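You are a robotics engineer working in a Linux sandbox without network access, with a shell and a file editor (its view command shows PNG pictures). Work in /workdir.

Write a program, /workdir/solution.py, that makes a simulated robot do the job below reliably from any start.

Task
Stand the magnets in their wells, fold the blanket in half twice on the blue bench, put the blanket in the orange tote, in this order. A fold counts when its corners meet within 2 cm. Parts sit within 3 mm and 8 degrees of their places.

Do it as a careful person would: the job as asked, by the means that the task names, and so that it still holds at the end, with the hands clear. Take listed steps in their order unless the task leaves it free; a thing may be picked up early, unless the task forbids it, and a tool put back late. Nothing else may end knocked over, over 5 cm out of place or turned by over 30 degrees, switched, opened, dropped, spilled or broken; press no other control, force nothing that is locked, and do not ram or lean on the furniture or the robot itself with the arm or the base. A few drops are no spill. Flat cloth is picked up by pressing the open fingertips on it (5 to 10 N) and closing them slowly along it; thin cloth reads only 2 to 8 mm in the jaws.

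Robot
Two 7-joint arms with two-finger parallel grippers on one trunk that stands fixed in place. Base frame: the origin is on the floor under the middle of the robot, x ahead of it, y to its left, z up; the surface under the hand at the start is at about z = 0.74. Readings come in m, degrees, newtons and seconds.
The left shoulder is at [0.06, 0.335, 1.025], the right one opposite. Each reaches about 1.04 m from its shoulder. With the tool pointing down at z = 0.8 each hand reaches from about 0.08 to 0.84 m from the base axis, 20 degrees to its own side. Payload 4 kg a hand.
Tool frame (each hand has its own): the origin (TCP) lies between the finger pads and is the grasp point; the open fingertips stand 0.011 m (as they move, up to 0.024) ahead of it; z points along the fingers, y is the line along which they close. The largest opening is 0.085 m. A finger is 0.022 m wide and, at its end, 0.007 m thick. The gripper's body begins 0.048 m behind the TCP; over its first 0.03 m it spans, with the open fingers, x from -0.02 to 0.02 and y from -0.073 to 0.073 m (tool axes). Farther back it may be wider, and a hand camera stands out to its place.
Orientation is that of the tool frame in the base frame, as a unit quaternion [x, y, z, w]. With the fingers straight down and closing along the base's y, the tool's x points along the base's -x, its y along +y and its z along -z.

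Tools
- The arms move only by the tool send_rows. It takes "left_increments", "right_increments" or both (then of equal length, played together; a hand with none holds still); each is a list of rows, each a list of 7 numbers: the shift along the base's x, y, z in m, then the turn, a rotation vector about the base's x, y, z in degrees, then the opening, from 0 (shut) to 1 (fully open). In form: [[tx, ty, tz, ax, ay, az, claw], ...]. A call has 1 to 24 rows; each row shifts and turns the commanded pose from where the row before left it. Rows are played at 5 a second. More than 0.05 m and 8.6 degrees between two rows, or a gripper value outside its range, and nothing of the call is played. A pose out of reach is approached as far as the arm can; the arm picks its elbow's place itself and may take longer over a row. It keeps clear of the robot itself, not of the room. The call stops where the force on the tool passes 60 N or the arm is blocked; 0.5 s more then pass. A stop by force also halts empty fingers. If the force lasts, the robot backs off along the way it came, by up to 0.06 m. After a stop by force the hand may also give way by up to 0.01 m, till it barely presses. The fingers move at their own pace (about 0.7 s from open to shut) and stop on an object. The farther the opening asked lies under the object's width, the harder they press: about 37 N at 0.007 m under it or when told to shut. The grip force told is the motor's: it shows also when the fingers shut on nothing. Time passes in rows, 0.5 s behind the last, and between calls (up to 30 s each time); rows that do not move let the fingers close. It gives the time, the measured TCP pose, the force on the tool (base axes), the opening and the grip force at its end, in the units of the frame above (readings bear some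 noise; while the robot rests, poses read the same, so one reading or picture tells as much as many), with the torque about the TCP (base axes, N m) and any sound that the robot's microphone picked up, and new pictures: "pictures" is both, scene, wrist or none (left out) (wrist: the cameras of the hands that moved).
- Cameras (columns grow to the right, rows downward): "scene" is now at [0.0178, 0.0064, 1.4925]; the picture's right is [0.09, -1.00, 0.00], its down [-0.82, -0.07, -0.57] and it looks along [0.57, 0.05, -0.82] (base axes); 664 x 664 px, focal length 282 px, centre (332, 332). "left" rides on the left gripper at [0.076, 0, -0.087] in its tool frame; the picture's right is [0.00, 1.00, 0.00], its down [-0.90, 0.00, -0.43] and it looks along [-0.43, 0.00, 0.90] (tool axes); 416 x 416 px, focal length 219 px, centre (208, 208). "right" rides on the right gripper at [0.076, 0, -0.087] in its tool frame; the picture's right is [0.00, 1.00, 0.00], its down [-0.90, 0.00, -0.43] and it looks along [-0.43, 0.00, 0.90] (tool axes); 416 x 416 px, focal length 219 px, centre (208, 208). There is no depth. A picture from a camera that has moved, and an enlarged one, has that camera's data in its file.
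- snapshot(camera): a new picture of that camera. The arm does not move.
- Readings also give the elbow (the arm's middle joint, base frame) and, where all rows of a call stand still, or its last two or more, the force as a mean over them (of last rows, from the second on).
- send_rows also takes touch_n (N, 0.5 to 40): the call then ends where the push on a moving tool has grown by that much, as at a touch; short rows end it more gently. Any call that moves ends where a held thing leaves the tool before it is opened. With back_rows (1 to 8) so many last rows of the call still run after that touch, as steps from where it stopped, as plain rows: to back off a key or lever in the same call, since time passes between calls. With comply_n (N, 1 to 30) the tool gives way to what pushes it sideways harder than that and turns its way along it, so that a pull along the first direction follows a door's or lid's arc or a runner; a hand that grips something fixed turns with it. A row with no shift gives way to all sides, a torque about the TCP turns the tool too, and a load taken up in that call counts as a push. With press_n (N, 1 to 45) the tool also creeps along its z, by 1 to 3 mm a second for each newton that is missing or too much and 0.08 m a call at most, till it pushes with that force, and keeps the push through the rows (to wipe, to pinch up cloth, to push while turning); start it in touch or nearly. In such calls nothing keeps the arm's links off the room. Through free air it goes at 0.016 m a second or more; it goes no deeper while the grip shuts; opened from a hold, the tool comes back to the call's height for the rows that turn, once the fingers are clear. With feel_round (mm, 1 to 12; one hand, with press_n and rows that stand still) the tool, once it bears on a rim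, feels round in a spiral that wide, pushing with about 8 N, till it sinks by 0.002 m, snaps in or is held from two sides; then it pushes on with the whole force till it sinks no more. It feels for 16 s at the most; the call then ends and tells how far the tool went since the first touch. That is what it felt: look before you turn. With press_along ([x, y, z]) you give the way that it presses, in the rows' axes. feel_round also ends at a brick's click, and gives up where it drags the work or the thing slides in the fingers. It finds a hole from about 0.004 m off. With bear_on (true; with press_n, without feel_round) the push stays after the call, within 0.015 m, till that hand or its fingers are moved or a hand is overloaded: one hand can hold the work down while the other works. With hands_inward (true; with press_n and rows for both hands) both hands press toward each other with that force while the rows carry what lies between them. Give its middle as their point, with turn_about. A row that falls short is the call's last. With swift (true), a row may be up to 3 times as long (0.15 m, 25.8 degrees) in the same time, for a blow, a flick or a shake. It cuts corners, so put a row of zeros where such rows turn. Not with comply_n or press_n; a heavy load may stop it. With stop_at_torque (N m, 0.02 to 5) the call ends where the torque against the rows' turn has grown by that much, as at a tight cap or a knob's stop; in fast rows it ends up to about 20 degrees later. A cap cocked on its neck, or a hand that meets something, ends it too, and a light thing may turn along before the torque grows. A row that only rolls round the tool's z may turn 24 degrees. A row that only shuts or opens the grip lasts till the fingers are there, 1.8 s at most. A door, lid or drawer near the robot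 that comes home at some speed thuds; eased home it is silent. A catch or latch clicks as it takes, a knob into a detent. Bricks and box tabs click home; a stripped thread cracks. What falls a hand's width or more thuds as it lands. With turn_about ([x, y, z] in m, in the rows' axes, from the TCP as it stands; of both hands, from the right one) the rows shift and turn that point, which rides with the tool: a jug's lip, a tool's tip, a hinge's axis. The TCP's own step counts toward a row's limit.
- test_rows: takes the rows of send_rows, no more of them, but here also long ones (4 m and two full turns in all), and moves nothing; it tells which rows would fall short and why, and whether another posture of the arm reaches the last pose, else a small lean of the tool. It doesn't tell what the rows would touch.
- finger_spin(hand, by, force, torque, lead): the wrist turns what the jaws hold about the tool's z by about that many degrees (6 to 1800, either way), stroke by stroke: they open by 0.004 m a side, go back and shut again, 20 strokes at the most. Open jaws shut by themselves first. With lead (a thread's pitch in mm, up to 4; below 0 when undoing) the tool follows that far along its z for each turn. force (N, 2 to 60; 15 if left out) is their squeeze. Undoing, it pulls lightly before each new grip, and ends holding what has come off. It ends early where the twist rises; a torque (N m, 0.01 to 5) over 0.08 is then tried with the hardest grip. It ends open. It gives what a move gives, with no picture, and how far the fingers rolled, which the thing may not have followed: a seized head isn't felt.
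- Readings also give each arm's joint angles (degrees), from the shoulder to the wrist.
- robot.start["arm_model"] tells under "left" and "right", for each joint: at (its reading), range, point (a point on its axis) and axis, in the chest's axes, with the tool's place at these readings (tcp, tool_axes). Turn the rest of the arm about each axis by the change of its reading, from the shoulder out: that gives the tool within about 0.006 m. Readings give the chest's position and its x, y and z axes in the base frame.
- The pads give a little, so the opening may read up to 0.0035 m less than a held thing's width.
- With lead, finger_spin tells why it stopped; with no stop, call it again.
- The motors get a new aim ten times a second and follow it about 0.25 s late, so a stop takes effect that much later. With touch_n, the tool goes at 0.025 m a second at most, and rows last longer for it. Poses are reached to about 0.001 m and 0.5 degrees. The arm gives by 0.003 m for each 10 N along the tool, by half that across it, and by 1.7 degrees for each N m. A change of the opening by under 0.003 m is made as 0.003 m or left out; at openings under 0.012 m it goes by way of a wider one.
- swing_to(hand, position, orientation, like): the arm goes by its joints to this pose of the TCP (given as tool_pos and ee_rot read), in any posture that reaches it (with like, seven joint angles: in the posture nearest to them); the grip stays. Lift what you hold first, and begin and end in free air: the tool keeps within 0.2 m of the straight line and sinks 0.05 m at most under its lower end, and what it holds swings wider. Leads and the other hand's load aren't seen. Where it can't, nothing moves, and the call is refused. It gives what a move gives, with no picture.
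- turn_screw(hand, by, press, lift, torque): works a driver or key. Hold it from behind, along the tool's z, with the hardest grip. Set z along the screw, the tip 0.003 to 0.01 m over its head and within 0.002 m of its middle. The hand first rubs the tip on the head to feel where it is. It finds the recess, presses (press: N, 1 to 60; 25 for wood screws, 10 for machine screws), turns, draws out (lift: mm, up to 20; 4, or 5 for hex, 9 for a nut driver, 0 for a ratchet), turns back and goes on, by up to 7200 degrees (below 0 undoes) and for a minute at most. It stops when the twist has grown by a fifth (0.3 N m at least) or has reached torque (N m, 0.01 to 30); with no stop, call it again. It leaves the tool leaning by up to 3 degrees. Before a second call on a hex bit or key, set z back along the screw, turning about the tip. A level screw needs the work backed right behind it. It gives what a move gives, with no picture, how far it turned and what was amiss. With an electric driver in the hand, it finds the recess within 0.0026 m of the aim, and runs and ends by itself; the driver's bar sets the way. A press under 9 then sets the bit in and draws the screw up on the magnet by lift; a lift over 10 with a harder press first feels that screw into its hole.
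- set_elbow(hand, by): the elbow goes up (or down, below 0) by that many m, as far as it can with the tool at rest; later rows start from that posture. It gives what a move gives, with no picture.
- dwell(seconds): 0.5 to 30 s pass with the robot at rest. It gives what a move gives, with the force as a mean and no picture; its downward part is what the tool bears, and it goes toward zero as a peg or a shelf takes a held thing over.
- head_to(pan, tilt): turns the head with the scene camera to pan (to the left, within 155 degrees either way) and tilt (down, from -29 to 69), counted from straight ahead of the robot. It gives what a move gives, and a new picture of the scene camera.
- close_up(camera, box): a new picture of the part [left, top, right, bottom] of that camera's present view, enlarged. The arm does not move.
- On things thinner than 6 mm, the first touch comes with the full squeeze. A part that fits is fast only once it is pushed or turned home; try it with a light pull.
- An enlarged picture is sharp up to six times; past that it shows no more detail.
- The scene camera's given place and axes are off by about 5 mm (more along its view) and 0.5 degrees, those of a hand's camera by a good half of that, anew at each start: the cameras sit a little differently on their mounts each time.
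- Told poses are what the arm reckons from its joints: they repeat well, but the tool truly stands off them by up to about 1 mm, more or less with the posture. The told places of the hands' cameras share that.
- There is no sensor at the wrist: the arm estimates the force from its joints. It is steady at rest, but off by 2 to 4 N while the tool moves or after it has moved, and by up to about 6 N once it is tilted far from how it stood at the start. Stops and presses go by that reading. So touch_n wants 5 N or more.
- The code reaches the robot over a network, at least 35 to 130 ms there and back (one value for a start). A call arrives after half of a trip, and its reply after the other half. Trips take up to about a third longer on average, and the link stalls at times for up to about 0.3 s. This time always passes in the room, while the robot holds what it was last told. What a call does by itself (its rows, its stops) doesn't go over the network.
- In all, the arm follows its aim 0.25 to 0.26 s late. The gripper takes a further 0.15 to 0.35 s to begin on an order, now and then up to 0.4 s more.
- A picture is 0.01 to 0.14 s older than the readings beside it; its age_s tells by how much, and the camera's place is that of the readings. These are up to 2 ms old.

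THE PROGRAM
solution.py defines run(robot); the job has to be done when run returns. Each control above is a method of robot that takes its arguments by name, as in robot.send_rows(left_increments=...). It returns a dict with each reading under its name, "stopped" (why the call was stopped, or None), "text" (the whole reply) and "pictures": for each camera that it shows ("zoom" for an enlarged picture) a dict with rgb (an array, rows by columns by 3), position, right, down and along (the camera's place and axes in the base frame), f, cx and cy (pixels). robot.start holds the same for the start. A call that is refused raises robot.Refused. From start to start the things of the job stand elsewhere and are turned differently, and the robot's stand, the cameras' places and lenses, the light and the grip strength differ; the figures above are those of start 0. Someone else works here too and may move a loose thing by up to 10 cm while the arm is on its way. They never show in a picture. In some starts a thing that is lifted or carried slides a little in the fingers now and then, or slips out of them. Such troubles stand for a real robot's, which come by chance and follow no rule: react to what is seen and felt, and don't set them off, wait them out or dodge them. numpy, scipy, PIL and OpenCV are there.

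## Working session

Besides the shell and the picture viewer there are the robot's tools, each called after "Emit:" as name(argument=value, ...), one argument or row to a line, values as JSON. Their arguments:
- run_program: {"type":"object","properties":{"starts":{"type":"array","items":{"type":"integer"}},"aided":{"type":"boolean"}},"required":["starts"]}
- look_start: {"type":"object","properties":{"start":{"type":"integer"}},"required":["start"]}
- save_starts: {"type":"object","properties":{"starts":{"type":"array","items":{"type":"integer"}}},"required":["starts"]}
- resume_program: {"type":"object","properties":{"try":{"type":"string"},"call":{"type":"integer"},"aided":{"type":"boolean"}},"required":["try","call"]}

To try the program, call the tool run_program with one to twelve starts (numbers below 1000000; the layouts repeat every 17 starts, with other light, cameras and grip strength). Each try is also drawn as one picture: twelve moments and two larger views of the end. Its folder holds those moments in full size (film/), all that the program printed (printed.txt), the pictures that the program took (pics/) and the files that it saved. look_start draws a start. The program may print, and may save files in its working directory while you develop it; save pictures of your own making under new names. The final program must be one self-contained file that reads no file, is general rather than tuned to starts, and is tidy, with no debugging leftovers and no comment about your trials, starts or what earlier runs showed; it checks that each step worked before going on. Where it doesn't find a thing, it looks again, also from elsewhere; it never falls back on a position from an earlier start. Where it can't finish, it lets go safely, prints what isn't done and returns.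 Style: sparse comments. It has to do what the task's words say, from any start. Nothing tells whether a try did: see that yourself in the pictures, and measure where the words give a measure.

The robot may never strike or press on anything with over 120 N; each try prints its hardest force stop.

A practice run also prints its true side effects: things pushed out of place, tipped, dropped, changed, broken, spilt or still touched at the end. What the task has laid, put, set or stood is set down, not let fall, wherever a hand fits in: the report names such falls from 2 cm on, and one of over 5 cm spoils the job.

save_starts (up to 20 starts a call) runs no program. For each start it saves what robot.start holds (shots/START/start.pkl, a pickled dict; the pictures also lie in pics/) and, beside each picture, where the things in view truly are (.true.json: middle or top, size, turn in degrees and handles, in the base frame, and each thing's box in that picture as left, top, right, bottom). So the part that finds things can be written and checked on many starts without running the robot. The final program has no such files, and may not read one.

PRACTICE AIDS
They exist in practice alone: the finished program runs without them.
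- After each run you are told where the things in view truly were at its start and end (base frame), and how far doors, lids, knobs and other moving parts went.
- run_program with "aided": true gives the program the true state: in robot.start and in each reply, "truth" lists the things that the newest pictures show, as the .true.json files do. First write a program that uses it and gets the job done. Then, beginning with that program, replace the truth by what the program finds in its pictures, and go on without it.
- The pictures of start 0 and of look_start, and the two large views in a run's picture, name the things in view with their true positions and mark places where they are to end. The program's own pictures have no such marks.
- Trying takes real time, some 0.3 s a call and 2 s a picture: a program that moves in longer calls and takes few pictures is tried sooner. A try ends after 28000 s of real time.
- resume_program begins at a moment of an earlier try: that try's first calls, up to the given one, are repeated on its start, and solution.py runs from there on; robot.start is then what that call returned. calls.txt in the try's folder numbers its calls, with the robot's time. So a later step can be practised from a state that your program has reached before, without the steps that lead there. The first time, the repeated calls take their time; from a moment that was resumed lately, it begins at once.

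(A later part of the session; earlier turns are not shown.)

View /workdir/v/a.png

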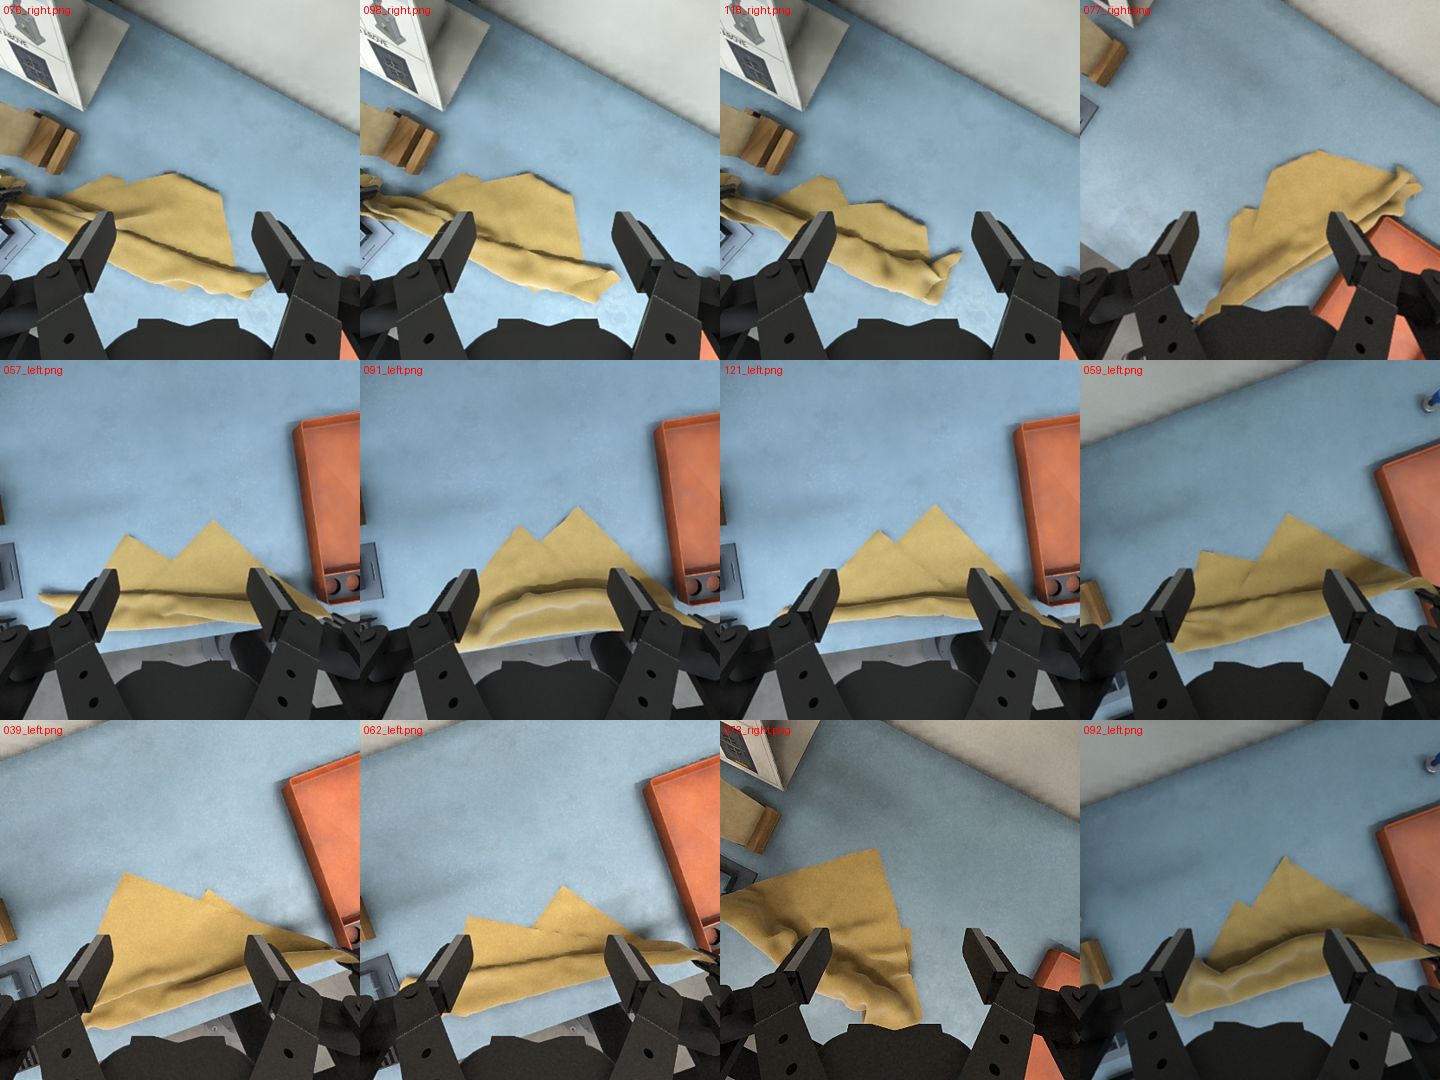

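View /workdir/v/b.png

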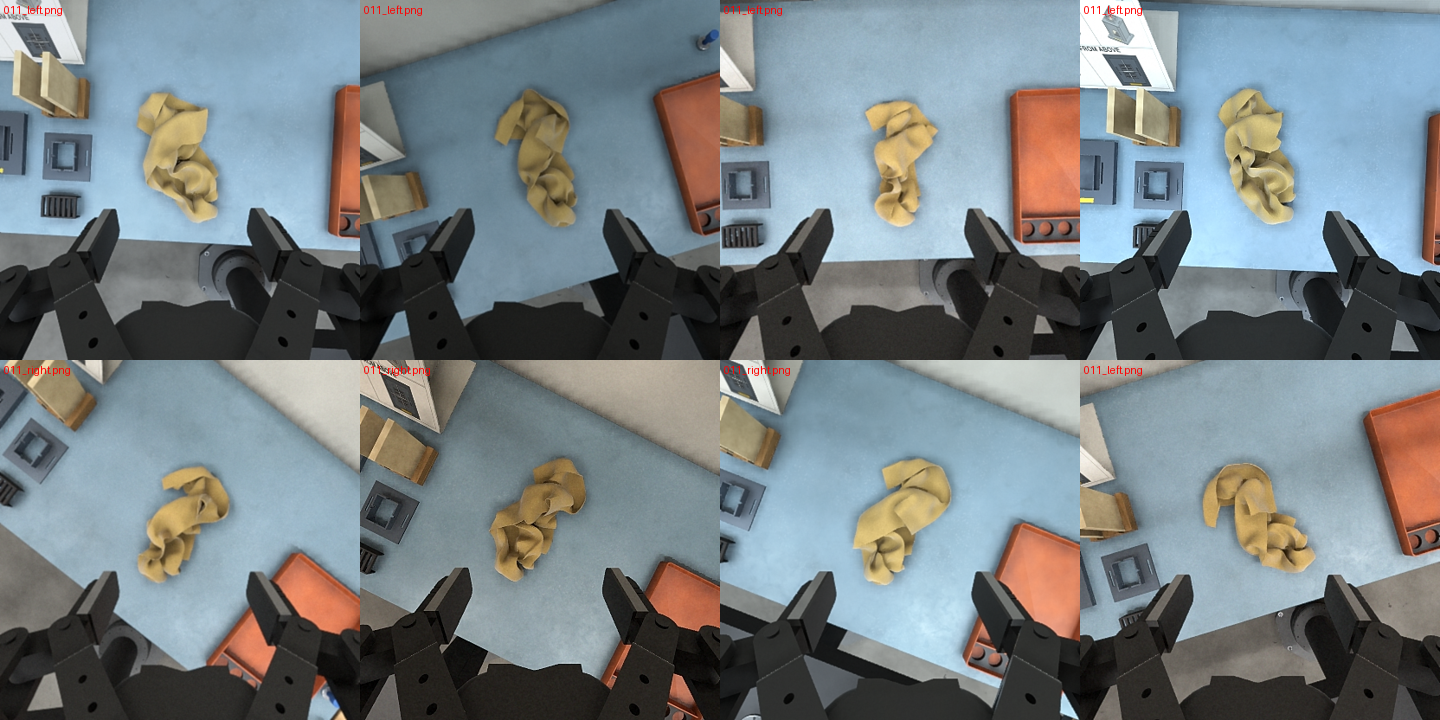

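```bash
cd /workdir && cat dev/chk_plan.py dev/bench_truth.py; cp dev/cloth.py dev/cloth_v8.py; grep -n "def \|^class " dev/cloth.py | sed -n 1,80p
```

```text
exec(open('/workdir/dev/off.py').read()); exec(open('/workdir/dev/resume.py').read())
np.set_printoptions(precision=2,suppress=True,linewidth=200,legacy='1.25')
class R: start={}
def show(name,tr):
    print('  ',name,'clr',np.array([clearance(p) for p in tr]))
    for h in HANDS: print('      ',h[0],' '.join('%.2f(%d,%d,%d)'%(norm(joints(h,p[h])[0]-SHOULDER[h]),wrap(p[h][3]-outward(h,joints(h,p[h])[0])),p[h][4],p[h][5]) for p in tr))
for s in map(int,sys.argv[1:] or [0,2,3,4,5,1,7,9,14,15]):
    T={t['name']:t for t in truth(s)}['tote']
    _,bench=resumed(R,T['centre'][:2],wrap(T['yaw']+90.0)); t=time.time(); tote=bench.tote
    L=Layout(bench); uv=lambda f: (np.array(tote.local(f.origin)), float(wrap(f.az-tote.az)))
    print('=====',s,'axis',np.array(tote.local(L.axis)),'flaps',uv(L.flaps),L.keeper,'sheet',uv(L.sheet),'%.1fs'%(time.time()-t))
    go=lambda tr:[L.pair(o)[0] for o in tr]
    show('spread',go(L.spreading(L.sheet,0.29)))
    gr=L.astride(L.sheet,SHORT)[0]; place=tote.shifted(0.0275); st,f,sign=L.plan_folds(L.sheet,place); piece=f
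    show('fold1 %s'%(uv(piece),),[gr]+go(L.track(L.sheet,gr,st)))
    place=tote.shifted(0.0275)
    gr=L.astride(f,LONG/2)[0]
    show('fold2',[gr]+go(L.track(f,gr,trail(f,sign,SHORT/2,LOOP))))
    f=f.shifted(sign*0.08); gr=L.astride(f,LONG/2)[0]
    show('tote',[gr]+go(L.track(f,gr,L.into_tote(place,f,sign,SHORT/2)))); print('   %.1fs'%(time.time()-t))


class Bench:
    def __init__(self, tote):
        self.ahead = way(tote['yaw'] + 90.0); self.left = np.cross(UP, self.ahead); self.origin = at(tote['centre'], TOP)
        self.middle = self.origin + 0.42 * self.left
        u, v = np.meshgrid(np.arange(-0.2, 0.42, 0.015), np.arange(0.13, 0.7, 0.015))
        self.spots = self.origin + u.reshape(-1, 1) * self.ahead + v.reshape(-1, 1) * self.left

    def room(self, p):
        u, v = (p[..., :3] - self.origin) @ self.ahead, (p[..., :3] - self.origin) @ self.left
        return np.minimum.reduce([u + 0.21, 0.42 - u, v - 0.118, 0.71 - v])

    def headroom(self, centres, radii):
        v = (centres - self.origin) @ self.left
        u = (centres - self.origin) @ self.ahead
        inside = np.maximum(abs(v) - 0.112, abs(u - 0.0275) - 0.145) + 0.7 * radii < 0
        floor = TOP + np.where(v - 0.7 * radii < 0.118, np.where(inside, 0.008, 0.036), 0) + np.where(v + radii > 0.71, 0.13, 0)
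        return (centres[..., 2] - radii - floor).min(-1)

    def edge(self, margin):
        v = np.arange(0.118 + margin, 0.71 - margin, 0.01)[:, None]
        return Frame(self.origin - 0.21 * self.ahead + v * self.left, np.full(len(v), heading(self.ahead)))
12:def shortfall(opening):
17:def trail(f, sign, length, taken, clear=0.025, last=0.015):
24:def haul(edge, hang):
29:def crease(corners, trust=(1, 1)):
34:    def misfit(x):
42:def crossing(f, g):
47:class Outline:
51:    def __init__(self, view, bench, centre, radius=0.45, z=TOP + 0.002):
65:    def lobe(self, point, radius=0.04):
70:    def corner(self, toward):
80:    def edge(self, f, offsets, reach=0.04):
90:    def corners(self, az):
104:class Layout:
107:    def __init__(self, bench):
113:    def frames(self, footprint, count=500):
124:    def plan_hanging(self):
143:    def plan_flaps(self):
153:    def plan_sheet(self):
159:    def hazard(self, poses):
164:    def pair(self, options):
172:    def effort(self, track):
178:    def astride(self, f, width):
184:    def spreading(self, f, width):
190:    def track(self, start, grips, stations):
202:    def into_tote(self, place, start, sign, length):
207:    def plan_folds(self, start, place):
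224:class Blanket:
225:    def __init__(self, arms, bench, bed):
230:    def place(self):
234:    def check_hold(self, *hands):
238:    def gather(self, poses, wide, narrow=0.012, above=0.04, drift=np.zeros(3)):
254:    def ease_off(self):
257:    def has_all_plies(self):
262:    def lift(self, *hands):
267:    def pinch(self, hand, q, opening):
272:    def carry(self, frame, width, stations, **options):
279:    def follow(self, track):
287:    def sweep_off(self, ahead, opening=0.026, rise=0.0):
294:    def span(self):
297:    def stretch(self, most):
307:    def put_down(self):
324:    def take_any(self):
341:    def hoist(self, hand):
348:    def hanging_mask(self, view):
355:    def level_with_eye(self, taker):
371:    def lowest_end(self, taker):
393:    def catch_lowest(self, taker):
409:    def level(self, taker, width):
422:    def leave_to(self, holder):
429:    def hold_diagonal(self, holder):
444:    def take_flap(self):
463:    def hold_short_edge(self, holder):
482:    def inspect(self, centre, height, z=TOP + 0.002):
488:    def measure(self, f, length, width, z=TOP + 0.002):
498:    def spread(self):
507:    def hover(self, f, width, height):
512:    def refine(self, corners, ends):
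526:    def take_along(self, stations):
533:    def fold_once(self, corners):
543:    def fold_again(self, corners, sign):
561:    def take_packet(self, f, sign):
577:    def put_away(self, packet, sign):
583:    def fold_and_store(self, corners):
```

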